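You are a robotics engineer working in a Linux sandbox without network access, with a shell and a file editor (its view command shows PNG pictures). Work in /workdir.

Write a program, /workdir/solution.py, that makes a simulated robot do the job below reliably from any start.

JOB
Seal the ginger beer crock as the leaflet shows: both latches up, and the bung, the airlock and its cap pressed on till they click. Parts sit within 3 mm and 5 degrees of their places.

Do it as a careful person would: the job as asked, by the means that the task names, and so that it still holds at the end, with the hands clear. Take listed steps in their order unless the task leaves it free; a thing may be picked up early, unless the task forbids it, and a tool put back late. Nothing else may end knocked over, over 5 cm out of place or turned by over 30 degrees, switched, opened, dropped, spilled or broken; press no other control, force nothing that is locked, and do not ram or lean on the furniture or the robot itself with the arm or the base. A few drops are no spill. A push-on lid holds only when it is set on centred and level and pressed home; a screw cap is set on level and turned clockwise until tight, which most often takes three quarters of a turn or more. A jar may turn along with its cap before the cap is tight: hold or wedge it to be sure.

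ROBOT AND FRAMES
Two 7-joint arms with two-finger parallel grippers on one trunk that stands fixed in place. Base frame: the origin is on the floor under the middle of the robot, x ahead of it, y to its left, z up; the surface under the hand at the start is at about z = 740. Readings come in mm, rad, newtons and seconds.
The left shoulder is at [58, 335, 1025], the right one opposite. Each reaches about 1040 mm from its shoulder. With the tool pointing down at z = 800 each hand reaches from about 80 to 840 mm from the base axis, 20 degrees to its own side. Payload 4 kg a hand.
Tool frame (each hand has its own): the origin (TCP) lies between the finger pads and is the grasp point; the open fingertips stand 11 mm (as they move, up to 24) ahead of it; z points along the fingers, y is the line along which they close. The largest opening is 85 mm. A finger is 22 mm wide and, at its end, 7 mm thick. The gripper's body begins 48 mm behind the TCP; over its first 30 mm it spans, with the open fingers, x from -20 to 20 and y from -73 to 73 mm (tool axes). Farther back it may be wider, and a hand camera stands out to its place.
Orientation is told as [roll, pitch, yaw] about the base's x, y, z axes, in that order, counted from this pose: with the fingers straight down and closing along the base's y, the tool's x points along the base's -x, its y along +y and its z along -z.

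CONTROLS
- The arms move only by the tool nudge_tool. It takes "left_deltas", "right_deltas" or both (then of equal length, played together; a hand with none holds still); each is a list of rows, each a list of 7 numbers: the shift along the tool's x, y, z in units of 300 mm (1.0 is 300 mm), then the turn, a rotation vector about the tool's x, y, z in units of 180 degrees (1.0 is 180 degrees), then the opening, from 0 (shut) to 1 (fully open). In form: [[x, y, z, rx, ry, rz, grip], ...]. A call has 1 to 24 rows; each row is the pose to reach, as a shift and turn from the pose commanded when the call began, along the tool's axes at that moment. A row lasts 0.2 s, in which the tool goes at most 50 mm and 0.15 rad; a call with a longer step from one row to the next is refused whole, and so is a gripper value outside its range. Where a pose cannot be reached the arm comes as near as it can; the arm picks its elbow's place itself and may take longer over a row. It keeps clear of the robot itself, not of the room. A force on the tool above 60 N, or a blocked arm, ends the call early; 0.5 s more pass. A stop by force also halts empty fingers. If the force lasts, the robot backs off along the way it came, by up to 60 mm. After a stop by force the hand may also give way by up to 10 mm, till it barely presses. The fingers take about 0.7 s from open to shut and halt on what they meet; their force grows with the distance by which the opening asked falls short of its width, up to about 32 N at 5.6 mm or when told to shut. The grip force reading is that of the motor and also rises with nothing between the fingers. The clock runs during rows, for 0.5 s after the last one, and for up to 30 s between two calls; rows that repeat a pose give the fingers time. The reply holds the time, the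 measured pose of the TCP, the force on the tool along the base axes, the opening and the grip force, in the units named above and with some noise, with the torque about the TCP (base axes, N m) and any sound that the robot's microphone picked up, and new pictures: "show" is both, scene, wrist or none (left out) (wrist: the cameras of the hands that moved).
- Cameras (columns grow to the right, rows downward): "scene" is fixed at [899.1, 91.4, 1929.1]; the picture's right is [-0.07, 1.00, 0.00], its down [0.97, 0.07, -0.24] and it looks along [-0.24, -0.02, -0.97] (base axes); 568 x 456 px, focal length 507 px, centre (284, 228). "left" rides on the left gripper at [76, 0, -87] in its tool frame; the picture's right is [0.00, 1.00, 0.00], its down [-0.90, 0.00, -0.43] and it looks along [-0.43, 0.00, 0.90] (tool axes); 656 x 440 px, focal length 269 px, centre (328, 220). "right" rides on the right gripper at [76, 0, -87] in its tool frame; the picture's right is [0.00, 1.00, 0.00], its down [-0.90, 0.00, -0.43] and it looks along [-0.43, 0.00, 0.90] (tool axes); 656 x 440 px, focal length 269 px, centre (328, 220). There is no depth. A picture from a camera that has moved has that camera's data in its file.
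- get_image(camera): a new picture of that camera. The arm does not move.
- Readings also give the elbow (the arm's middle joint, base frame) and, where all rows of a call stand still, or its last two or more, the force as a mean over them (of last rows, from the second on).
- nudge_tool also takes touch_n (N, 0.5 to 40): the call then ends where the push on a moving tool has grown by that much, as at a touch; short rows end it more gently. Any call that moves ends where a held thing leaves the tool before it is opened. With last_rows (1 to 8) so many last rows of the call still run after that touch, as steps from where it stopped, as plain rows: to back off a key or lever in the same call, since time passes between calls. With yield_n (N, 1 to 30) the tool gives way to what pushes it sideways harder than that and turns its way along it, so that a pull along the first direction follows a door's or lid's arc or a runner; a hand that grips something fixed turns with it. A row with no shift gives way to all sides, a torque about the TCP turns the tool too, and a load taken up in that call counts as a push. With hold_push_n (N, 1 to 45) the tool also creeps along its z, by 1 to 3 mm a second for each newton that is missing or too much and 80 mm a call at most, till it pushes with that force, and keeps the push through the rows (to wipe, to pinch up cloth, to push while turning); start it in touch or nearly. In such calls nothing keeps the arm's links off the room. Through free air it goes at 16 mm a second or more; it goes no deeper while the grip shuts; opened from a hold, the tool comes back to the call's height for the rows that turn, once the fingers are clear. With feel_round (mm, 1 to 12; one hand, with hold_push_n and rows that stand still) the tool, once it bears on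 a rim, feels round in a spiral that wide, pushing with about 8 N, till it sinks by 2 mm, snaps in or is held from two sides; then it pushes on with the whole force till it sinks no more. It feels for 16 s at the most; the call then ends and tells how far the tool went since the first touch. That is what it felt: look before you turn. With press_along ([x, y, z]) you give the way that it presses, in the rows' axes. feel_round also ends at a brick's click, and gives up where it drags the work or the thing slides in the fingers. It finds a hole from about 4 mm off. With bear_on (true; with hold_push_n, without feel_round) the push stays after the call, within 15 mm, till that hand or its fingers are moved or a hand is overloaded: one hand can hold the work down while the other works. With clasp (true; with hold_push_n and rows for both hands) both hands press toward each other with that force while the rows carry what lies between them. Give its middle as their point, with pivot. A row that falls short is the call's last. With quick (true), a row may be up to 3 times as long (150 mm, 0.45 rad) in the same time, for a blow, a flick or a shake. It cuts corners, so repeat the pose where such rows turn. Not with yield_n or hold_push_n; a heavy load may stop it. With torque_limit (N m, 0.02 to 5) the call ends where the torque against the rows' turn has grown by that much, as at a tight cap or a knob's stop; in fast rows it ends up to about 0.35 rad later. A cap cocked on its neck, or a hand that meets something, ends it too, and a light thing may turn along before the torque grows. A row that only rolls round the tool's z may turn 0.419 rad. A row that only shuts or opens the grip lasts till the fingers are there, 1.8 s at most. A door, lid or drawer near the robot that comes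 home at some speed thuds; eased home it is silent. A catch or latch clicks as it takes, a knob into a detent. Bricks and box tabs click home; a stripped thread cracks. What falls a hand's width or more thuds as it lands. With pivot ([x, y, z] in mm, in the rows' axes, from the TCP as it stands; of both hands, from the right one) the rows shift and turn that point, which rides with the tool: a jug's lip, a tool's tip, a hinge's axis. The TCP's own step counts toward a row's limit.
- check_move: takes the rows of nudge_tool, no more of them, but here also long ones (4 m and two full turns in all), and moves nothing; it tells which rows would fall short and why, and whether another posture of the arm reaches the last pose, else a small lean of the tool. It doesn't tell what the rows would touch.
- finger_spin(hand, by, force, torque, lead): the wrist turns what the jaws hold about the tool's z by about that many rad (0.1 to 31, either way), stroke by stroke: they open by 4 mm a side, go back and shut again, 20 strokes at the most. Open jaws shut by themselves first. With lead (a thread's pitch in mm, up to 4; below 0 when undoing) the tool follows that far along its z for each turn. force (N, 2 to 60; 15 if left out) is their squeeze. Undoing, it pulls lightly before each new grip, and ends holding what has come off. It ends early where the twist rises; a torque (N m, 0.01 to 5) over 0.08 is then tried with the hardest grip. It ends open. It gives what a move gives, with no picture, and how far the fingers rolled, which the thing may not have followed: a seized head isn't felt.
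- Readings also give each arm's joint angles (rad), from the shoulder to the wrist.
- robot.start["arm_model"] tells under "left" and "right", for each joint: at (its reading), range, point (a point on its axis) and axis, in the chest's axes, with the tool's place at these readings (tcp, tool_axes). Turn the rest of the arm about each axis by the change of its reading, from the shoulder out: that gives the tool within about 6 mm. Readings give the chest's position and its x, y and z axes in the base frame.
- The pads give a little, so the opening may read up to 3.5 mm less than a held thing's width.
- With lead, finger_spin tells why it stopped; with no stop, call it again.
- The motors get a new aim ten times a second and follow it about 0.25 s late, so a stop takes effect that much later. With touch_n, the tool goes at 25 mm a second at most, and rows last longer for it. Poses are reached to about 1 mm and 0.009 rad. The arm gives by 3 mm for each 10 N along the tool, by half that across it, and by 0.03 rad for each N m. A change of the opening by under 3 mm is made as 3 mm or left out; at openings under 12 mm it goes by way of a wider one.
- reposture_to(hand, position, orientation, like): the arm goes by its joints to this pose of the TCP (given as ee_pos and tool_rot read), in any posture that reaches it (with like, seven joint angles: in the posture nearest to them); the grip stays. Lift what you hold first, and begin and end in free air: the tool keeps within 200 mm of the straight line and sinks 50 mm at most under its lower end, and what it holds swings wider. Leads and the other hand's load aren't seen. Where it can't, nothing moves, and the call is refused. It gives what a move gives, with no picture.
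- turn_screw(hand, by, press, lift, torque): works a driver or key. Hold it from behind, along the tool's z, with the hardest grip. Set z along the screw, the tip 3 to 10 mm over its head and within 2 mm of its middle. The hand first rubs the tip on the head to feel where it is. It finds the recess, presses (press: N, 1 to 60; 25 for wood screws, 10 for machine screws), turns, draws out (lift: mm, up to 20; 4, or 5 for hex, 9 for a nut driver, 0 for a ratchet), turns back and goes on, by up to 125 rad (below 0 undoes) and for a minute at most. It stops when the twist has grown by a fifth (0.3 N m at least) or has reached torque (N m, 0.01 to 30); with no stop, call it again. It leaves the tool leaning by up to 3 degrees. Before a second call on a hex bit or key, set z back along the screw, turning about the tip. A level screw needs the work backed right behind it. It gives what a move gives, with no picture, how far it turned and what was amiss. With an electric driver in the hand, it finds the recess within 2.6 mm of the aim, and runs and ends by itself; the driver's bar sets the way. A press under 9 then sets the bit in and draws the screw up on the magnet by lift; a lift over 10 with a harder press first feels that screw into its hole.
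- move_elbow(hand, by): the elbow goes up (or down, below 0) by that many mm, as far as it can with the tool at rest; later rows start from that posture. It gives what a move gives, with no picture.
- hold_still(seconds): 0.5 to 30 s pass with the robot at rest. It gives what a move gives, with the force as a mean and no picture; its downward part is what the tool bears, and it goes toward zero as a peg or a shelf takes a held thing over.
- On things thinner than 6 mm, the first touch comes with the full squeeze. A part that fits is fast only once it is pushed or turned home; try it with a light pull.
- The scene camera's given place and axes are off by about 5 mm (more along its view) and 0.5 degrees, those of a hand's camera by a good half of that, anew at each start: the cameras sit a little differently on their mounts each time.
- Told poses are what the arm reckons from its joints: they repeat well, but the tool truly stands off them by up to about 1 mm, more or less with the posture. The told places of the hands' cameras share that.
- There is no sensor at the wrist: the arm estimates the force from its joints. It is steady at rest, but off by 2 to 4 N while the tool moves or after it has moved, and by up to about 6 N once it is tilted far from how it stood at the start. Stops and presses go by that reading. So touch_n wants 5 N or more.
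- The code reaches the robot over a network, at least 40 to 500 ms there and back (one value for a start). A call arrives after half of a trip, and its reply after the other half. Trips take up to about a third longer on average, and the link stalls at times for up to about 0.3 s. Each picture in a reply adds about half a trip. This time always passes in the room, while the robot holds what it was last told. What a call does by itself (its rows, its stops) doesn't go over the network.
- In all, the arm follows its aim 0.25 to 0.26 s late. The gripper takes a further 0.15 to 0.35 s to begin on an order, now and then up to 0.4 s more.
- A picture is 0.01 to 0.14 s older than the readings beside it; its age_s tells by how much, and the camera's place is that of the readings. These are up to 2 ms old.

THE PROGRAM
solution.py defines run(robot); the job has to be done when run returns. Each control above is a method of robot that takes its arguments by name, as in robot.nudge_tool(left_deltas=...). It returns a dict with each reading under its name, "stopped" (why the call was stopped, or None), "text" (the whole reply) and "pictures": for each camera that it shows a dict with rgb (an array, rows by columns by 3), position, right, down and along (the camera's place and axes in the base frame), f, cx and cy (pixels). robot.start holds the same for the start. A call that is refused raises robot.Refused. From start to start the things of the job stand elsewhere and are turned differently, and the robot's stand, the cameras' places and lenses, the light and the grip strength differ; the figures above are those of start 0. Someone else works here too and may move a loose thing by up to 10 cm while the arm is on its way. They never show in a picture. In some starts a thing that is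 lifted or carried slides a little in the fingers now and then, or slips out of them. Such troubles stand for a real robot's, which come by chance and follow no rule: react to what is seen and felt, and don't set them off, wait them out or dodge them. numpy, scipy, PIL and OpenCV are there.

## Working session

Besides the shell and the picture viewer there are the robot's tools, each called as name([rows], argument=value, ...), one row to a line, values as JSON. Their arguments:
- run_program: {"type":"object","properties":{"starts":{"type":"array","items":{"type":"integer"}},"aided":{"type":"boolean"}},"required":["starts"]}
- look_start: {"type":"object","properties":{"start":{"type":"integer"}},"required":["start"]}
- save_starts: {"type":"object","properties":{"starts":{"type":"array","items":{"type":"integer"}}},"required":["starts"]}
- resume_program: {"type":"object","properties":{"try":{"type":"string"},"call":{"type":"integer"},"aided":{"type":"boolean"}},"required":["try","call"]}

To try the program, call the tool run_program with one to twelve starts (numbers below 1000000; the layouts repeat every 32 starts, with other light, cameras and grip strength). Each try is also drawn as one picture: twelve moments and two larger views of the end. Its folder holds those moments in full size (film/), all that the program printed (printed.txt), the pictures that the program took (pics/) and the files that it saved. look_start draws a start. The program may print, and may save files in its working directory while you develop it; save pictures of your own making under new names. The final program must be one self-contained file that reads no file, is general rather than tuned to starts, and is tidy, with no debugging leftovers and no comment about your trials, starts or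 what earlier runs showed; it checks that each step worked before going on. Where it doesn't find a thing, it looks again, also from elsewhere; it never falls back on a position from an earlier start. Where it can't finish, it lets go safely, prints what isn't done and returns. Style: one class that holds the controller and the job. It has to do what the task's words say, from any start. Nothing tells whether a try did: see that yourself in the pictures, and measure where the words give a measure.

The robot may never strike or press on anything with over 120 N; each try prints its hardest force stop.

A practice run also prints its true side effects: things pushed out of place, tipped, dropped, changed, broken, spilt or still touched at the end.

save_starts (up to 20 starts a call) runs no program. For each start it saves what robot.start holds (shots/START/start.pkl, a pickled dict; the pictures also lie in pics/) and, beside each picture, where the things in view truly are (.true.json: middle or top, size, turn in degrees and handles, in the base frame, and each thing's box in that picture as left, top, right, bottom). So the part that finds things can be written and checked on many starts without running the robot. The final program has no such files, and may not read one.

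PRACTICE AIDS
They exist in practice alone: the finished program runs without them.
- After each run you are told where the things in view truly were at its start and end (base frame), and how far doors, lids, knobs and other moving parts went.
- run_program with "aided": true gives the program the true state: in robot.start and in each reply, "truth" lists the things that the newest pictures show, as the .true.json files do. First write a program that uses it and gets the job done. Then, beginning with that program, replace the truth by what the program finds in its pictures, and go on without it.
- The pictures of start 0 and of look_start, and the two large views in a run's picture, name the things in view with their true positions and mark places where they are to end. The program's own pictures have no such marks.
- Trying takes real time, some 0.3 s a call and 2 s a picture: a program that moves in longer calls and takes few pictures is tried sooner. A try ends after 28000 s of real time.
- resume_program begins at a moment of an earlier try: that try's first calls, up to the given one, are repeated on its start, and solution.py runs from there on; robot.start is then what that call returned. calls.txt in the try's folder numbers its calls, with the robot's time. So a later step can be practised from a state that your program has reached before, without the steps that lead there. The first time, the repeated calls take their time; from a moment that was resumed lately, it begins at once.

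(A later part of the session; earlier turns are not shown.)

```bash
cd /workdir && cat src/d_vis.py src/d_vis2.py
```

```text
    # ------------------------------------------------------------------ pictures

    def look(self, camera):
        return self.prepare(camera, self.robot.get_image(camera=camera)["pictures"][camera])

    def prepare(self, camera, picture, masked=True):
        """A view: the camera, colours against the table's, edge directions and what the robot hides."""
        axes = Rotation.from_matrix(np.transpose([picture[key] for key in ("right", "down", "along")]))
        smooth = cv2.GaussianBlur(np.asarray(picture["rgb"], np.float32), (0, 0), 0.8) + 10
        logs = np.log(smooth)
        view = Record(camera=camera, told=pose_of(picture["position"] + self.raised[camera], axes.as_rotvec()),
                      picture=picture, smooth=smooth, f=picture["f"],
                      centre=np.array([picture["cx"], picture["cy"]]) - 0.5)
        view.carried = {held.name: self.tool(hand) @ held.pose for hand, held in self.held.items() if held}
        view.free = self.unhidden(view) if masked else np.ones(logs.shape[:2], np.float32)

        across, down = (cv2.Sobel(logs, -1, *order, scale=1 / 8) for order in ((1, 0), (0, 1)))
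        energy = (across ** 2 + down ** 2).sum(-1)
        energy += 5 * np.median(energy) + 0.025 ** 2
        view.edges = np.dstack([(across ** 2 - down ** 2).sum(-1) / energy, 2 * (across * down).sum(-1) / energy])
        view.edges *= view.free[..., None]

        view.colour = logs @ np.float32([[1, 0, 1 / 3], [-1, -1, 1 / 3], [0, 1, 1 / 3]])
        spots = self.project(view, self.table_grid(15.0, TABLE)[8:-8, 8:-8].reshape(-1, 3))
        table = self.sample(view.colour, spots[self.sample(view.free, spots) > 0.9])
        if len(table) < 30:
            table = view.colour[view.free > 0]
        greyness = norm(table[:, :2] - np.median(table[:, :2], 0), axis=1)
        view.colour -= np.median(table[greyness <= np.median(greyness)], 0)
        return view

    def unhidden(self, view):
        """One where the view is clear of the robot, else zero."""
        free = np.ones(view.smooth.shape[:2], np.float32)
        for hand in HANDS:
            if hand == view.camera:
                half, tip = self.width(hand) / 2, fingertip(self.width(hand))
                finger = [(11.5, half, half + 9, tip + 1), (11.5, half, half + 9, tip - 38)]
                links = [(12, half, half + 17, tip - 35), (21, 8 + half / 2, 70, tip - 78),
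                         (19, half, half + 25, tip - 55)]
                palm = [(31, 0, 45, -66), (31, 0, 45, -80), (-30, 0, 45, -62)]
                for piece, side in itertools.product((finger, links, palm), (1, -1)):
                    corners = np.array([(sign * x, side * y, z) for x, *ys, z in piece for y in ys for sign in (1, -1)])
                    spots = self.project(view, apply(self.tool(hand), corners))
                    cv2.fillConvexPoly(free, cv2.convexHull(spots.round().astype(np.int32)), 0)
                balls = self.link_balls(self.frames(self.arms[hand], self.joints(hand)))[:3]
            else:
                frames = self.frames(self.arms[hand], self.joints(hand))
                balls = np.vstack([self.link_balls(frames), self.carry(frames[7], self.hand_balls(self.width(hand)))])
            depths = apply(inv(view.told), balls[:, :3])[:, 2]
            for spot, radius, depth in zip(self.project(view, balls[:, :3]), balls[:, 3], depths):
                if depth > 2 * radius:
                    cv2.circle(free, spot.round().astype(int).tolist(), int(1.25 * view.f * radius / depth), 0, -1)
        free[:2] = free[-2:] = free[:, :2] = free[:, -2:] = 0
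        return cv2.erode(free, np.ones((3, 3)))

    def eye(self, view):
        return view.told @ self.mount.get(view.camera, np.eye(4))

    def project(self, view, points):
        to_camera = inv(self.eye(view))
        local = points @ to_camera[:3, :3].T + to_camera[:3, 3]
        return (view.centre + view.f * local[..., :2] / np.maximum(local[..., 2:], 1.0)).clip(-9000, 9000)

    @staticmethod
    def sample(image, spots):
        """Values of an image at pixel places; zero outside it."""
        count = spots[..., 0].size
        flat = np.resize(spots.astype(np.float32), (count // 1024 + 1, 1024, 2))
        values = cv2.remap(image, flat, None, cv2.INTER_LINEAR).reshape((-1,) + image.shape[2:])
        return values[:count].reshape(spots.shape[:-1] + image.shape[2:])

    @staticmethod
    def table_grid(pitch, height):
        """Points over all of the table that the arms can reach."""
        return np.stack(np.meshgrid(np.arange(200, 1130, pitch), np.arange(-720, 721, pitch), height,
                                    indexing="ij"), -1)[:, :, 0]

    @staticmethod
    def likeness(name, colours):
        mean, spread = np.float32(COLOURS[name])
        return np.exp(-0.25 * (((colours - mean) / spread) ** 2).sum(-1))

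    @staticmethod
    def blocked(points, eye, solids):
        """Which points the solids hide from an eye."""
        hidden = np.zeros(len(points), bool)
        for pose, half, bore in solids:
            start = apply(inv(pose), points)
            ray = apply(inv(pose), eye[None]) - start + 1e-9
            flat = slice(0 if bore is None else -1, None)
            cuts = (np.multiply.outer([[-1], [1]], half[flat] - 0.8) - start[:, flat]) / ray[:, flat]
            enter, leave = hinge(cuts.min(0).max(1)), np.minimum(cuts.max(0).min(1), 1)
            inside = enter < leave
            if bore is not None:
                start, ray = start[:, :2], ray[:, :2]
                nearest = np.clip(-(start * ray).sum(1) / (ray ** 2).sum(1), enter, leave)
                radii = norm(start + np.array([nearest, enter, leave])[..., None] * ray, axis=-1)
                inside &= (radii[0] < half[0] - 0.8) & (radii.max(0) > bore + 0.8 * (bore > 0))
            hidden |= inside
        return hidden

    @staticmethod
    def contour(name, eye):
        """Points on a thing's edges and the steps between them, for an eye in the thing's frame."""
        points, steps, lines = [], [], []
        if name in CIRCLES:
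            close = norm(eye) < 200
            for radius, height, facing in CIRCLES[name] + FINE_CIRCLES.get(name, []) * int(close):
                outward = circle(1.0, 0.0, int(radius) + 16)
                rim = radius * outward + height * UP
                shows = ((eye - rim) * outward).sum(1) * facing * (eye[2] - height) <= 0
                points.append(rim[shows])
                steps.append(np.cross(UP, outward[shows]) * radius * 2 * np.pi / len(rim))
            for radius, _, low, high in STACKS[name]:
                if norm(eye[:2]) > radius:
                    for side in (1, -1):
                        angle = np.arctan2(eye[1], eye[0]) + side * np.arccos(radius / norm(eye[:2]))
                        lines.append([(radius * np.cos(angle), radius * np.sin(angle), z) for z in (low, high)])
        elif name == "fingers":
            lines = np.vstack([FINGER_EDGES, FINGER_EDGES * [1, -1, 1]])
        elif name in LATCHES:
            corners = [(0, -13, 12), (0, -13, 60), (0, 13, 60), (0, 13, 12)]
            lines = zip(corners, corners[1:])
        else:
            corners = np.array([(-1, -1, 0), (1, -1, 0), (1, 1, 0), (-1, 1, 0), (-1, -1, 0)]) / 2
            if name in BOXES:
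                faces = [(corners + UP) * size for size in BOXES[name]]
            else:
                faces = [apply(turn(0, np.pi / 2 - BOARD.lean), (corners + [0, 0.5, 0]) * [BOARD.width, BOARD.length, 0])]
            lines = [line for face in faces for line in zip(face, face[1:])]
        for a, b in lines:
            step = np.subtract(b, a)
            count = int(np.sqrt(norm(step)) * 1.6) + 1
            points.append(a + np.outer(np.arange(count) + 0.5, step / count))
            steps.append(np.tile(step / count, (count, 1)))
        return np.vstack(points), np.vstack(steps)

    def outline(self, name, pose, view):
        """The edges of a thing that a view should show: points, normals and lengths in the picture."""
        eye = self.eye(view)[:3, 3]
        points, steps = self.contour(name, apply(inv(pose), eye[None])[0])
        points, steps = apply(pose, points), steps @ pose[:3, :3].T
        spots = self.project(view, points)
        along = self.project(view, points + steps / 2) - self.project(view, points - steps / 2)
        solids = self.solids(skip=(name, "airlock") if name == "float" else (name,)) + [
            solid for other, carried in view.carried.items() if other != name for solid in self.shape(other, carried)]
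        own = self.blocked(points, eye, self.shape(name, pose) if name in CIRCLES else [])
        shown = ~own & ~self.blocked(points, eye, solids) & (self.sample(view.free, spots) > 0.9)
        return Record(points=points[shown], normals=unit(along[shown]) @ [[0, -1], [1, 0]],
                      lengths=norm(along[shown], axis=1), share=shown.sum() / max((~own).sum(), 1))

    def backing(self, outlines, view, offsets):
        """How well the view's edges bear out some outlines, shifted by each offset: from 0 to 1."""
        points, normals, lengths = (np.concatenate([vars(outline)[key] for outline in outlines])
                                    for key in ("points", "normals", "lengths"))
        x, y = normals.T
        wanted = np.stack([x * x - y * y, 2 * x * y], 1) * lengths[:, None]
        found = self.sample(view.edges, self.project(view, points + offsets[:, None]))
        return np.einsum("opc,pc->o", found, wanted) / (lengths.sum() + 15)

    def match(self, name, poses, view, offsets):
        """The backing of each pose of a thing at each offset, and how much of each pose is in view."""
        outlines = [self.outline(name, pose, view) for pose in poses]
        return (np.array([self.backing([outline], view, offsets) for outline in outlines]),
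                np.array([outline.share for outline in outlines]))

    def trace(self, name, pose, view, reach):
        """Pair a thing's edge points with the sharpest edges within so many pixels of them."""
        outline = self.outline(name, pose, view)
        span = np.arange(-reach - 0.5, reach + 0.51, 0.25)
        spots = self.project(view, outline.points)[:, None] + span[:, None] * outline.normals[:, None]
        profile = self.sample(view.smooth, spots)
        profile /= profile.mean(1, keepdims=True) + 1
        slope = norm(profile[:, 4:] - profile[:, :-4], axis=-1)
        peak = np.zeros(slope.shape, bool)
        peak[:, 1:-1] = (slope[:, 1:-1] >= slope[:, :-2]) & (slope[:, 1:-1] >= slope[:, 2:])
        best = (peak * np.sqrt(slope) * np.exp(-(span[2:-2] / reach) ** 2)).argmax(1)
        rows = np.arange(len(best))
        sharpness = slope[rows, best] * peak[rows, best]
        weights = np.sqrt(np.minimum(outline.lengths / 4, 1)) * sharpness ** 2 / (sharpness ** 2 + 0.05 ** 2)
        return Record(view=view, points=apply(inv(pose), outline.points), spots=spots[rows, best + 2],
                      normals=outline.normals * weights[:, None])

    def misfit(self, traces, pose):
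        """How far, in weighted pixels, the traced edges lie from those of a pose."""
        return np.concatenate([((self.project(trace.view, apply(pose, trace.points)) - trace.spots)
                                * trace.normals).sum(1) for trace in traces])

    def fit(self, poses, view, frame, slack):
        """The move of several things as one that fits them to a view's edges.

        slack: how far they may be expected to shift along and turn about the frame's axes.
        """
        slack = np.array(slack, float)
        free, values = np.flatnonzero(slack), np.zeros(np.count_nonzero(slack))

        def move(values):
            change = np.zeros(6)
            change[free] = values * slack[free]
            return frame @ pose_of(change[:3], change[3:]) @ inv(frame)

        def residuals(values):
            return np.concatenate([values] + [self.misfit([traces[name]], move(values) @ pose)
                                              for name, pose in poses.items()])

        for reach in (3.0, 2.0, 1.5):
            traces = {name: self.trace(name, move(values) @ pose, view, reach) for name, pose in poses.items()}
            values = least_squares(residuals, values, loss="soft_l1", f_scale=0.5, max_nfev=8).x
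        return move(values)

    # ------------------------------------------------------------------ finding things

    @staticmethod
    def flat_offsets(reach, pitch):
        """Shifts along x and y, on a grid."""
        steps = np.arange(-int(reach / pitch), int(reach / pitch) + 1) * pitch
        return np.array([(x, y, 0) for x in steps for y in steps if np.hypot(x, y) <= reach + pitch / 2])

    @staticmethod
    def swivels(name, pose, angles):
        """A pose turned about the upright through the thing's middle."""
        middle = (pose @ [0, 0, PARTS[name].middle if name in SMALL else 0, 1])[:3]
        return shift(*middle) @ turn(2, np.radians(angles)) @ shift(*-middle) @ pose

    def agree(self, name, poses, views, reach, plane=np.eye(3)):
        """Of several poses, each shifted in a plane by up to reach, the one that the views bear out best."""
        poses = np.array(poses)
        totals, weights, seen = np.zeros((3, len(poses)))
        shifts = np.zeros((len(poses), 3))
        for view in views:
            if max(self.outline(name, pose, view).share for pose in poses[::len(poses) // 3 + 1]) < 0.12:
                continue
            pixel = norm(self.eye(view)[:3, 3] - poses[0, :3, 3]) / view.f
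            offsets = self.flat_offsets(reach + 5 * (view.camera == "scene"), max(1.1 * pixel, reach / 12)) @ plane.T
            scores, shares = self.match(name, poses, view, offsets)
            weight = shares * min(2 / pixel, 2.5) ** 2
            totals += weight * scores.max(1)
            weights += weight
            seen += shares
            shifts += (weight * scores.max(1))[:, None] * offsets[scores.argmax(1)]
        scores = totals / (weights + 0.25) * np.minimum(seen / (0.3 if len(views) == 1 else 0.9), 1)
        best = scores.argmax()
        return Record(score=scores[best], index=best, pose=shift(*shifts[best] / max(totals[best], 1e-6)) @ poses[best])

    def colour_maps(self, name, views, grid):
        """Over a level grid: how much the views look like a thing, like the table, and how many see it."""
        coarse = grid[1::3, 1::3]
        solids = self.solids(skip=(name,) if name in SMALL else set(self.things) - {"leaflet", "crock"} | {name})
        maps = np.zeros((3,) + grid.shape[:2])
        for view in views:
            spots = self.project(view, grid)
            hidden = self.blocked(coarse.reshape(-1, 3), self.eye(view)[:3, 3], solids).reshape(coarse.shape[:2])
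            shown = cv2.erode(cv2.resize(np.float32(~hidden), grid.shape[1::-1]), np.ones((3, 3)))
            shown *= self.sample(view.free, spots)
            colours = self.sample(view.colour, spots)
            alike = self.likeness(name, colours)
            if name == "airlock":
                coded = (colours * shown[..., None] * 150 + 128).clip(0, 255).astype(np.uint8)
                contrast = colours - (cv2.medianBlur(coded, 31) - 128.0) / 150
                alike = np.tanh(hinge(contrast @ [-4, 4, 3])) * np.exp(-(norm(contrast[..., :2], axis=-1) / 0.3) ** 4)
            maps += shown * np.array([alike, self.likeness("table", colours), np.ones(shown.shape)])
        return maps

    @staticmethod
    def table_top(likeness):
        """The inside of the largest patch of the table's colour, with all that stands in it."""
        patches = cv2.morphologyEx(np.uint8(likeness > 0.4), cv2.MORPH_OPEN, np.ones((7, 7)))
        borders = cv2.findContours(patches, cv2.RETR_EXTERNAL, cv2.CHAIN_APPROX_SIMPLE)[0]
        borders = [border for border in borders if cv2.contourArea(border) > 0.05 * patches.sum()]
        if borders:
            cv2.fillConvexPoly(patches, cv2.convexHull(np.vstack(borders)), 1)
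        return cv2.erode(patches, np.ones((11, 11)))

    def blobs(self, name, views, height, region):
        """The places, best first, where the views have a patch of a thing's colour and size at a height."""
        pitch = 4.0
        grid = self.table_grid(pitch, height)
        alike, table, counts = self.colour_maps(name, views, grid)
        x, y = np.mgrid[-30:31, -30:31] * pitch
        outer = BLOCK[1] / 2 if name == "block" else max(tube[0] for tube in STACKS[name])
        inner = {"crock": 70, "ring": 71, "lid": 30}.get(name, -1)
        radii = [np.hypot(x, y)] if name != "block" else [
            np.maximum(np.abs(x * np.cos(yaw) + y * np.sin(yaw)) - (BLOCK[0] - BLOCK[1]) / 2,
                       np.abs(y * np.cos(yaw) - x * np.sin(yaw))) for yaw in round_angles(24)[:12]]
        strength = np.zeros(alike.shape)
        for radius in radii:
            core, halo = (np.float64(mask) / mask.sum() for mask in (
                (radius > inner) & (radius <= outer), (radius > outer + 10) & (radius <= outer + 22)))
            means = [cv2.filter2D(alike, -1, mask) / (cv2.filter2D(counts, -1, mask) + 0.3) for mask in (core, halo)]
            strength = np.maximum(strength, means[0] - means[1])
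        strength *= region(grid) * self.table_top(table / (counts + 0.1))
        places = []
        while len(places) < 5 and strength.max() > 0.05 + 0.3 * (places[0][1] if places else 0):
            peak = grid[np.unravel_index(strength.argmax(), strength.shape)]
            places.append((peak, strength.max()))
            strength[norm(grid - peak, axis=-1) < outer + 25] = 0
        return places

    def supports(self, name):
        """What a thing may rest on: (height, test whether points lie over it)."""
        def anywhere(_):
            return True

        def vacant(grid):
            foot = grid * [1, 1, 0] + (TABLE + 5) * UP
            return np.min(self.distances(foot, self.solids(skip=(name, "rest"))) + [np.full(grid.shape[:2], 99)], 0) > 10

        def over_block(grid):
            return (np.abs(apply(inv(self.things["block"]), grid))[..., :2] < BLOCK[:2] / 2).all(-1)

        def over_lid(grid):
            return norm((grid - self.things["lid"][:3, 3])[..., :2], axis=-1) < 80

        if name in self.seated:
            return [(TABLE + PARTS[name].seat, anywhere)]
        supports = [(TABLE, vacant)]
        if name == "ring":
            supports.append((TABLE + REST[2], anywhere))
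        if name in SMALL and "block" in self.things:
            supports.append((TABLE + BLOCK[2], over_block))
        if name in SMALL and name in self.let_go_at:
            supports.append((self.things["lid"][2, 3] + STACKS["lid"][0][3], over_lid))
        return supports

    def ways_to_rest(self, name):
        """The sets of poses in which a thing may rest on a level face, over the origin."""
        if name == "block":
            return [turn(2, round_angles(36)[:18])]
        ways = [] if name == "airlock" else [np.eye(4)[None]]
        if name == "airlock" or name in SMALL and self.upset:
            lying = shift(z=STACKS[name][-1][0]) @ turn(1, np.pi / 2) @ shift(z=-PARTS[name].middle)
            ways.append(turn(2, round_angles(20)) @ lying)
        return ways

    def tint(self, name, pose, views):
        """How well the colour seen on a part's upper face suits it: from 0 to 1."""
        if name not in FACES:
            return 1.0
        points, total, count = apply(pose, circle(*FACES[name], 24)), 0.0, 1e-6
        for view in views:
            eye, spots = self.eye(view)[:3, 3], self.project(view, points)
            weights = self.sample(view.free, spots) / norm(eye - pose[:3, 3]) ** 2 * 1e6
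            weights *= ~self.blocked(points, eye, self.solids(skip=(name, "airlock")))
            total += weights @ self.sample(cv2.dilate(self.likeness(name, view.colour), np.ones((4, 4))), spots)
            count += weights.sum()
        return np.clip((total / count - 0.2) / 0.25, 0, 1)

    def tumbled(self, name, views):
        """The pose, at any height and slant, in which a dropped ring or lid best suits the colours in the views."""
        edge, height = FACES["ring"][0], FACES[name][1] - 2
        radii = [edge] if name == "ring" else [45, edge - 2]
        marks = np.vstack([circle(radius, height, 20) for radius in radii + [edge + 14]])
        signs = np.repeat([1 / len(radii)] * len(radii) + [-0.6], 20)
        maps = [self.likeness(name, view.colour) * view.free for view in views]
        middle = np.append(self.let_go_at[name][:2], TABLE + 65)
        values = np.append(middle, [0, 0]) + self.random.uniform(-1, 1, (30000, 5)) * [220, 220, 70, 1, 1]
        for spread in (10, 8, 6, 4, 3, 2, 1.5, 1):
            poses = shift(*values[:, :3].T) @ turn(0, values[:, 3]) @ turn(1, values[:, 4])
            points = apply(poses, marks)
            scores = -0.02 * hinge(TABLE - points[:, -40:-20, 2].min(1))
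            for view, image in zip(views, maps):
                pixel = norm(self.eye(view)[:3, 3] - middle) / view.f
                blur = np.hypot(spread, 0 if view.camera in self.mount else 3 * pixel) / pixel
                scores += self.sample(cv2.GaussianBlur(image, (0, 0), blur), self.project(view, points)) @ signs / pixel
            best = np.argsort(-scores)[:150 if spread > 5 else 20]
            values = np.repeat(values[best], 50, 0)
            values += self.random.normal(0, spread, values.shape) * [1, 1, 1, 1 / edge, 1 / edge]
        return poses[best[0]]

    def find(self, name, views):
        """Search the views for a thing; gives the pose that fits best and its score."""
        top = {"block": BLOCK[2], "airlock": 17.5, "lid": 10, "crock": 110}.get(name) or STACKS[name][-1][3] - 4
        found = [Record(score=0.0, pose=None)]
        for height, region in self.supports(name):
            for (place, strength), ways in itertools.product(self.blobs(name, views, height + top, region),
                                                             self.ways_to_rest(name)):
                result = self.agree(name, shift(*place[:2], height) @ ways, views, 40 if name == "block" else 13)
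                turns = np.arange(-12, 13, 3) if len(ways) > 1 else [0]
                result = self.agree(name, self.swivels(name, result.pose, turns), views, 8)
                result.score *= min(strength + 0.7, 1)
                found.append(result)
        if name in self.let_go_at and name not in self.seated:
            seat, guesses = self.seat(name), []
            if name not in SMALL:
                guesses.append(([self.tumbled(name, views)], 0.95))
            if norm((self.let_go_at[name] - seat[:3, 3])[:2]) < 40:
                guesses.append((shift(z=np.arange(0, 9 if name in SMALL else 1, 2)) @ seat, 1.0))
            for poses, trust in guesses:
                found.append(self.agree(name, poses, views, 3))
                found[-1].score *= trust * self.tint(name, found[-1].pose, views)
        if name == "airlock" and "block" in self.things:
            for hole in self.things["block"] @ shift(np.array([-75, 75]), 0, BLOCK[2] - 22):
                if all(norm((pose - hole)[:2, 3]) > 30 for pose in self.things.values()):
                    found.append(self.agree(name, [hole], views, 6))
        return max(found, key=lambda result: result.score)

    def find_leaflet(self, views):
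        """The leaflet is the one large patch of white paper that is full of print."""
        maps = []
        for view in views:
            print_density = cv2.blur(norm(view.edges, axis=-1), (25, 25))
            paper = cv2.blur(self.likeness("leaflet", view.colour) * view.free, (15, 15))
            maps.append(np.float32((np.minimum(paper / 0.5, 1) * np.minimum(print_density / 0.3, 1) - 0.45) * view.free))
        face = np.array([(u, v, 0) for u in np.linspace(-0.43, 0.43, 6) * BOARD.width
                         for v in np.linspace(0.1, 0.9, 5) * BOARD.length])
        tilt = turn(0, np.pi / 2 - BOARD.lean)

        def best(places, yaws):
            scores = np.zeros((len(yaws), len(places)))
            for (i, yaw), (view, image) in itertools.product(enumerate(yaws), zip(views, maps)):
                board = turn(2, yaw) @ tilt
                facing = unit(self.eye(view)[:3, 3] - places - board[:3, 1] * BOARD.length / 2) @ board[:3, 2]
                spots = self.project(view, places[:, None] + apply(board, face))
                scores[i] += self.sample(image, spots).mean(1) * np.clip(facing * 4, 0, 1)
            i, j = np.unravel_index(scores.argmax(), scores.shape)
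            return places[j], yaws[i]

        place, yaw = best(self.table_grid(40.0, TABLE)[:, 4:-4].reshape(-1, 3), round_angles(24))
        place, yaw = best(place + self.flat_offsets(50, 10), yaw + np.radians(np.arange(-15, 16, 3)))
        result = Record(pose=shift(*place) @ turn(2, yaw))
        for turns, reach in ((np.arange(-26, 27, 1.0), 45), (np.arange(-3, 3.1, 0.5), 15)):
            result = self.agree("leaflet", self.swivels("leaflet", result.pose, turns), views, reach)
        return result

    def find_latches(self, views, reach):
        """Turn the crock's pose so that the latches' edges fit the views."""
        angles = {name: self.latches.get(name, LATCH.open) for name in LATCHES}
        crock, self.latches = self.things["crock"], {}
        for turns in (np.arange(0, 360, 4.0), np.arange(-4, 4.1, 0.5)):
            turns = turns[np.argsort(np.abs(np.angle(np.exp(1j * np.radians(turns)))), kind="stable")]
            scores = []
            for pose in self.swivels("crock", crock, turns):
                self.things["crock"] = pose
                scores.append(sum(self.agree(name, [self.latch_pose(name, angle)], views, reach).score
                                  for name, angle in angles.items()))
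            crock = self.swivels("crock", crock, turns[np.argmax(np.round(scores, 6))])
        self.things["crock"], self.latches = crock, angles
        return max(scores) / 2
```

```bash
cd /workdir && cat src/e_track.py src/c_ctl.py
```

```text
    # ------------------------------------------------------------------ keeping track of things

    @staticmethod
    def cheapest(plans):
        return min(filter(None, plans), key=lambda plan: plan.cost, default=None)

    @staticmethod
    def vantages(place):
        """Tool poses at a place that point at it from above, upright or leaning, and their costs."""
        leans, azimuths, rolls = np.array(
            [(lean, azimuth, roll) for lean in (0, 0.3, 0.6) for azimuth in round_angles(8 if lean else 1)
             for roll in round_angles(8)]).T
        return shift(*place) @ turn(2, azimuths) @ turn(1, leans) @ turn(2, rolls) @ DOWN, 4 * leans ** 2

    def look_at(self, place):
        """A closer view of a place, if a hand can get one."""
        tools, costs = self.vantages(place)
        tools = tools @ shift(-25, 0, -np.array([[190], [320]]))
        eyes = apply(tools, CAMERA[None]).reshape(-1, 3)
        hidden = self.blocked(eyes, place + 25 * UP, self.solids(skip=SMALL)).reshape(2, -1)
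        plan = self.cheapest(self.choose(hand, tools[..., None, :, :], costs + 20 * hidden + [[0], [4]])
                             for hand in HANDS)
        if not plan:
            return []
        self.travel(plan)
        return [self.look(plan.hand)]

    def survey(self, wanted):
        """Look over the table for all that isn't in a hand; look closer for the crock and what is wanted."""
        first = not self.things
        views = [self.prepare(*item) for item in self.robot.start["pictures"].items()] if first else []
        for hand in HANDS:
            self.travel(self.lookout(hand, 0.0, 0.6))
            views.append(self.look(hand))
            self.travel(self.lookout(hand, 0.0, 0.0))
            self.parked[hand] = self.joints(hand)
        views.append(self.look("scene"))
        if wanted in self.let_go_at and wanted not in self.things and not any(self.held.values()):
            views += self.look_at(np.append(self.let_go_at[wanted][:2], TABLE + 60))
        in_hand = [held.name for held in self.held.values() if held]
        loose = [name for name in ("lid", "ring", "block", "cap", "float", "bung", "airlock")
                 if name not in self.seated + in_hand]
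        before = {name: self.things.pop(name) for name in loose if name in self.things}
        scores = {name: self.take_in(name, views) for name in ["leaflet"] * (not self.surveyed) + [self.anchor()] + loose}
        self.surveyed |= scores.get("leaflet", 0) > SURE
        for name in scores:
            if name in (wanted, self.anchor(), "leaflet"):
                self.search(name, views, scores[name])
            elif name in before and scores[name] < SURE:
                self.things[name] = before[name]
        self.surveyed = True

    def search(self, name, views, score):
        """Add closer views, of where a thing seems to be and then of the whole table, until it is found."""
        tour = [np.array([x, y, TABLE]) for x in (550, 800) for y in (0, -330, 330)]
        visited = []
        while score < SURE and tour and len(visited) < 10:
            place = self.things[name][:3, 3] if name in self.things else None
            if place is None or any(norm(place - other) < 50 for other in visited):
                place = tour.pop(0)
            visited.append(place)
            views += self.look_at(place)
            score = self.take_in(name, views)
        if score < SURE * 0.7 and name != "leaflet":
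            raise InterruptedError(f"the {name} isn't to be seen")

    def anchor(self):
        """The thing by which the crock is best recognised."""
        return "lid" if "lid" in self.seated else "crock"

    def take_in(self, name, views):
        """Search for a thing and note its pose; gives how sure that is."""
        found = self.find_leaflet(views) if name == "leaflet" else self.find(name, views)
        if found.score < SURE / 2:
            return found.score
        if name == self.anchor():
            self.things.setdefault("crock", found.pose)
            self.move(name, shift(*(found.pose - self.things[name])[:2, 3]))
            self.find_latches(views, 5)
        else:
            self.things[name] = found.pose
            if name == "ring" and name not in self.let_go_at and found.pose[2, 3] > TABLE + 6:
                crosses = shift(*found.pose[:2, 3], TABLE) @ turn(2, round_angles(120)[:30])
                self.things["rest"] = self.agree("rest", crosses, views, 8).pose
        return found.score

    def move(self, name, change):
        """Note a move of a thing, and of all that goes with it."""
        stack = ["crock"] + self.seated
        for other in stack if name in stack or name in LATCHES else [name]:
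            self.things[other] = change @ self.things[other]

    def seat(self, name):
        return self.things["crock"] @ shift(z=PARTS[name].seat)

    def lying(self, name):
        return name in SMALL and abs(self.things[name][2, 2]) < 0.7

    def pose(self, name):
        return self.latch_pose(name, self.latches[name]) if name in LATCHES else self.things[name]

    def locate(self, names, view):
        """Measure things that stand together, about where they were last seen; gives how sure that is.

        A view from the side doesn't tell how far away the crock is.
        """
        pose = self.pose(names[0])
        lying = self.lying(names[0])
        degrees = np.add.outer([0, 180], np.arange(-15, 16, 5)).ravel() if lying else np.zeros(1)
        if names[-1] in LATCHES:
            degrees = np.arange(-5, 5.1, 1.0)
        turns = self.swivels(names[0], pose, degrees) @ inv(pose)
        sight = (self.pose(names[-1]) - self.eye(view))[:3, 3]
        steep = -unit(sight)[2] > 0.5
        offsets = self.flat_offsets(14, np.clip(norm(sight) / view.f, 0.8, 2))
        heading = turn(2, np.arctan2(sight[1], sight[0]))
        offsets = apply(heading, offsets if steep or names[0] in SMALL else offsets[offsets[:, 0] == 0])
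        seen = dict.fromkeys(names + ["crock"] * (names[0] in self.seated))
        scores = np.array([self.backing([self.outline(name, turned @ self.pose(name), view) for name in seen],
                                        view, offsets) for turned in turns])
        best = np.unravel_index((scores - 0.035 * norm(offsets, axis=1).clip(1.5, 6)).argmax(), scores.shape)
        if scores[best] < SURE * (0.5 if "airlock" in names or "bung" in names[1:] else 0.8):
            raise InterruptedError(f"the {names[0]} isn't where it was")
        self.move(names[0], shift(*offsets[best[1]]) @ turns[best[0]])

        frame, turning = shift(*self.pose(names[-1])[:3, 3]) @ heading, 0.1 if lying else 0.02 * (len(turns) > 1)
        slack = (3, 3, 0, 0, 0, turning) if names[0] in SMALL else (steep, 1, 0.3, 0.002, 0.002, turning)
        askew = names[0] in self.let_go_at and names[0] not in SMALL + tuple(self.seated)
        change = self.fit({name: self.pose(name) for name in names}, view, frame,
                          (3, 3, 3, 0.04, 0.04, 0) if askew else slack)
        offset, rotation = step_of(inv(frame) @ change @ frame)
        self.move(names[0], change if askew else frame @ pose_of(offset * [1, 1, 0], rotation * UP) @ inv(frame))
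        return scores[best]

    def locate_crock(self, view):
        self.locate([self.anchor()] + [name for name in self.seated[2:] if name != "float"][-1:], view)

    def calibrate(self, hand):
        """Take views of the crock from all round, to find how the hand's camera really sits."""
        top = max(self.things[part][2, 3] + STACKS[part][-1][3] for part in ["crock"] + self.seated)
        tools, costs = self.vantages([*self.things["crock"][:2, 3], top])
        x, y, z, roll = np.transpose([(0, 45, -190, -0.9), (-30, -45, -190, 0), (0, 0, -190, 0.9),
                                      (10, 25, -70, 0.9), (15, 0, -70, 0), (10, -25, -70, -0.9)])
        plan = (self.choose(hand, tools[:, None] @ turn(2, roll) @ shift(x, y, z), costs, FULL_OPEN)
                or self.lookout(hand, 0.0, 0.6))
        self.set_opening(hand, FULL_OPEN)
        self.travel(plan)
        views = [self.look(hand)]
        for tool in plan.tools[1:]:
            self.expect(self.glide(hand, tool))
            views.append(self.look(hand))
        try:
            self.fit_mount(hand, views)
        except InterruptedError:
            self.mount.pop(hand, None)
            raise

    def fit_mount(self, hand, views):
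        """Fit the camera's mount and the arm's error in height to the open fingers and the crock in the views."""
        blend = np.mean([view.picture["rgb"] for view in views], 0)
        own, tool = self.prepare(hand, dict(views[-1].picture, rgb=blend), masked=False), self.tool(hand)
        axes = own.told[:3, :3]
        found = self.agree("fingers", shift(*np.outer(axes[:, 2], np.arange(-16, 17, 1.5))) @ tool, [own], 9, axes)
        seen = self.fit({"fingers": found.pose}, own, tool, [5, 5, 5, 0.004, 0.004, 0.004]) @ found.pose
        fingers = [self.trace("fingers", seen, own, 1.5)] * 4
        rough = self.mount[hand] = inv(own.told) @ tool @ inv(seen) @ own.told

        name, traces = self.anchor(), []
        for view in views:
            self.locate([name], view)
            traces.append(self.trace(name, self.things[name], view, 2.0))
        slack = np.array([2, 2, 2, 0.006, 0.006, 0.006, 20, 20, 1.0])

        def residuals(values):
            offset, rotation, moved = (values * slack).reshape(3, 3)
            self.mount[hand] = rough @ pose_of(offset, rotation)
            return np.concatenate([0.5 * values, self.misfit(fingers, tool),
                                   self.misfit(traces, shift(*moved) @ self.things[name])])

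        values = least_squares(residuals, np.zeros(9), loss="soft_l1", f_scale=0.5, max_nfev=25).x
        if found.score < SURE or np.sqrt(np.mean(residuals(values) ** 2)) > 1.2:
            raise InterruptedError("the views of the crock don't agree")
        x, y, z = (values * slack)[6:]
        self.move(name, shift(x, y))
        self.find_latches(views, 1.5)
        self.raised[hand] = -z * UP
        self.aim[hand] = shift(z=-z) @ self.aim[hand]

    def check_hold(self, hand, view):
        """Measure how the part lies in the fingers; most likely it has stayed, or slid downward."""
        held, tool = self.held[hand], self.tool(hand)
        name = held.name
        if not self.gripping(hand, name):
            raise InterruptedError(f"the {name} has slipped out")
        if name in SMALL:
            view = self.prepare(hand, view.picture, masked=False)
        squashed = min(self.width(hand) / PARTS[name].width, 1) if name == "bung" else 1
        pose = tool @ np.diag([1, squashed, 1, 1]) @ held.pose
        pads = tool @ shift(z=fingertip(self.width(hand)) - 8)
        degrees = np.arange(-12, 13, 2)
        swings = pads @ turn(1, np.radians(degrees)) @ inv(pads)
        slides = self.flat_offsets(13, 0.5)[:, [0, 2, 1]]
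        ways = unit(np.linspace(held.down, -tool[2, :3], 7) * [1, 0, 1])
        along = hinge(slides @ ways.T).max(1)
        across = np.sqrt(hinge((slides ** 2).sum(1) - along ** 2))
        doubt = 0.005 * along + (0.04 if name in SMALL else 0.005) * across + 0.01 * np.abs(degrees)[:, None]
        slides = slides @ tool[:3, :3].T
        scores = self.match(name, swings @ pose, view, slides)[0]
        swing, slide = np.unravel_index((scores - doubt).argmax(), doubt.shape)
        change = shift(*slides[slide]) @ swings[swing]
        if name not in SMALL:
            change = self.fit({name: change @ pose}, view, pads, (1, 0.7, 1, 0.01, 0.02, 0)) @ change
        held.pose, held.down = inv(tool) @ change @ tool @ held.pose, -tool[2, :3]

    # ------------------------------------------------------------------ moving

    @staticmethod
    def other(hand):
        return HANDS[hand == "left"]

    def joints(self, hand):
        return np.array(self.state[hand + "_joint angles"], float)

    def width(self, hand):
        return self.state[hand + "_gripper_width"]

    def tool(self, hand):
        rotation = Rotation.from_euler("xyz", self.state[hand + "_tool_rot"])
        return pose_of(self.state[hand + "_ee_pos"] + self.raised[hand], rotation.as_rotvec()) @ DOWN

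    def note(self, reply):
        """Take in a reply; gives why the call was stopped, if it was."""
        self.state = reply
        self.heard += " ".join(line for line in reply["text"].splitlines() if "heard" in line)
        return reply["stopped"]

    def glide(self, hand, *tools, pace=40.0, **options):
        """Move the tool along straight lines, by at most pace mm a row."""
        path = [self.aim[hand]]
        for tool in tools:
            origin = path[-1]
            offset, rotation = step_of(inv(origin) @ tool)
            rows = int(max(norm(offset) / pace, norm(rotation) / 0.14)) + 1
            path += [origin @ pose_of(offset * i / rows, rotation * i / rows) for i in range(1, rows + 1)]
        for first in range(1, len(path), 24):
            stopped = self.play(hand, path[first:first + 24], **options)
            if stopped:
                return stopped
        return None

    def play(self, hand, tools, **options):
        """One call of the arm, with a row for each tool pose; gives why it was stopped, if it was."""
        steps = [step_of(inv(self.aim[hand]) @ tool) for tool in tools]
        rows = [[*(offset / 300).tolist(), *(rotation / np.pi).tolist(), self.opening[hand] / FULL_OPEN]
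                for offset, rotation in steps]
        stopped = self.note(self.robot.nudge_tool(**{hand + "_deltas": rows}, **options))
        self.aim[hand] = self.tool(hand) if stopped or "hold_push_n" in options else tools[-1]
        return stopped

    def stay(self, hand, rows, **options):
        return self.play(hand, [self.aim[hand]] * rows, **options)

    def set_opening(self, hand, opening):
        self.opening[hand] = float(min(opening, FULL_OPEN))
        self.stay(hand, 2)

    def swing(self, hand, goal, tool=None):
        """One straight move of the joints, in halves where it is long or the tool's way is curved."""
        start = self.joints(hand)
        tools = self.frames(self.arms[hand], np.linspace(start, goal, 9))[:, 7]
        way, change = tools[:, :3, 3], np.abs(goal - start).max()
        direct = (norm(way - np.linspace(way[0], way[-1], 9), axis=1).max() < 110
                  and way[:, 2].min() > way[[0, -1], 2].min() - 25 and change < 1.6)
        if direct:
            tool = tools[-1] if tool is None else tool
            with warnings.catch_warnings():
                warnings.simplefilter("ignore")
                angles = Rotation.from_matrix((tool @ DOWN)[:3, :3]).as_euler("xyz")
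            try:
                stopped = self.note(self.robot.reposture_to(
                    hand=hand, position=(tool[:3, 3] - self.raised[hand]).tolist(), orientation=angles.tolist(),
                    like=goal.tolist()))
                self.aim[hand] = self.tool(hand) if stopped else tool
            except self.robot.Refused as refusal:
                stopped = str(refusal) if change < 0.25 else None
                direct = False
            if stopped:
                raise InterruptedError(stopped)
        if not direct:
            self.swing(hand, (start + goal) / 2)
            self.swing(hand, goal, tool)

    def travel(self, plan):
        """Bring a hand to the first pose of a plan."""
        if not plan:
            raise InterruptedError("the arms have no room to move")
        hand = plan.hand
        self.park(self.other(hand))
        *corners, goal = self.route(hand, self.polish(hand, plan.angles, plan.tools[0]))
        for corner in corners:
            self.swing(hand, corner)
        self.swing(hand, goal, plan.tools[0])

    def park(self, hand):
        if hand in self.parked and np.abs(self.joints(hand) - self.parked[hand]).max() > 0.1:
            for corner in self.route(hand, self.parked[hand]):
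                self.swing(hand, corner)

    def lookout(self, hand, heading, lean):
        """A plan that holds the hand high up in front of its shoulder, leaning toward a heading."""
        arm = self.arms[hand]
        wrists = shift(np.array([340, 370, 400]), arm.side * 280, 1420)
        tools = wrists @ turn(2, heading) @ turn(1, -lean) @ shift(z=-arm.lengths[2]) @ turn(2, np.pi) @ DOWN
        return self.choose(hand, tools[:, None], np.array([0, 2, 4]))
```

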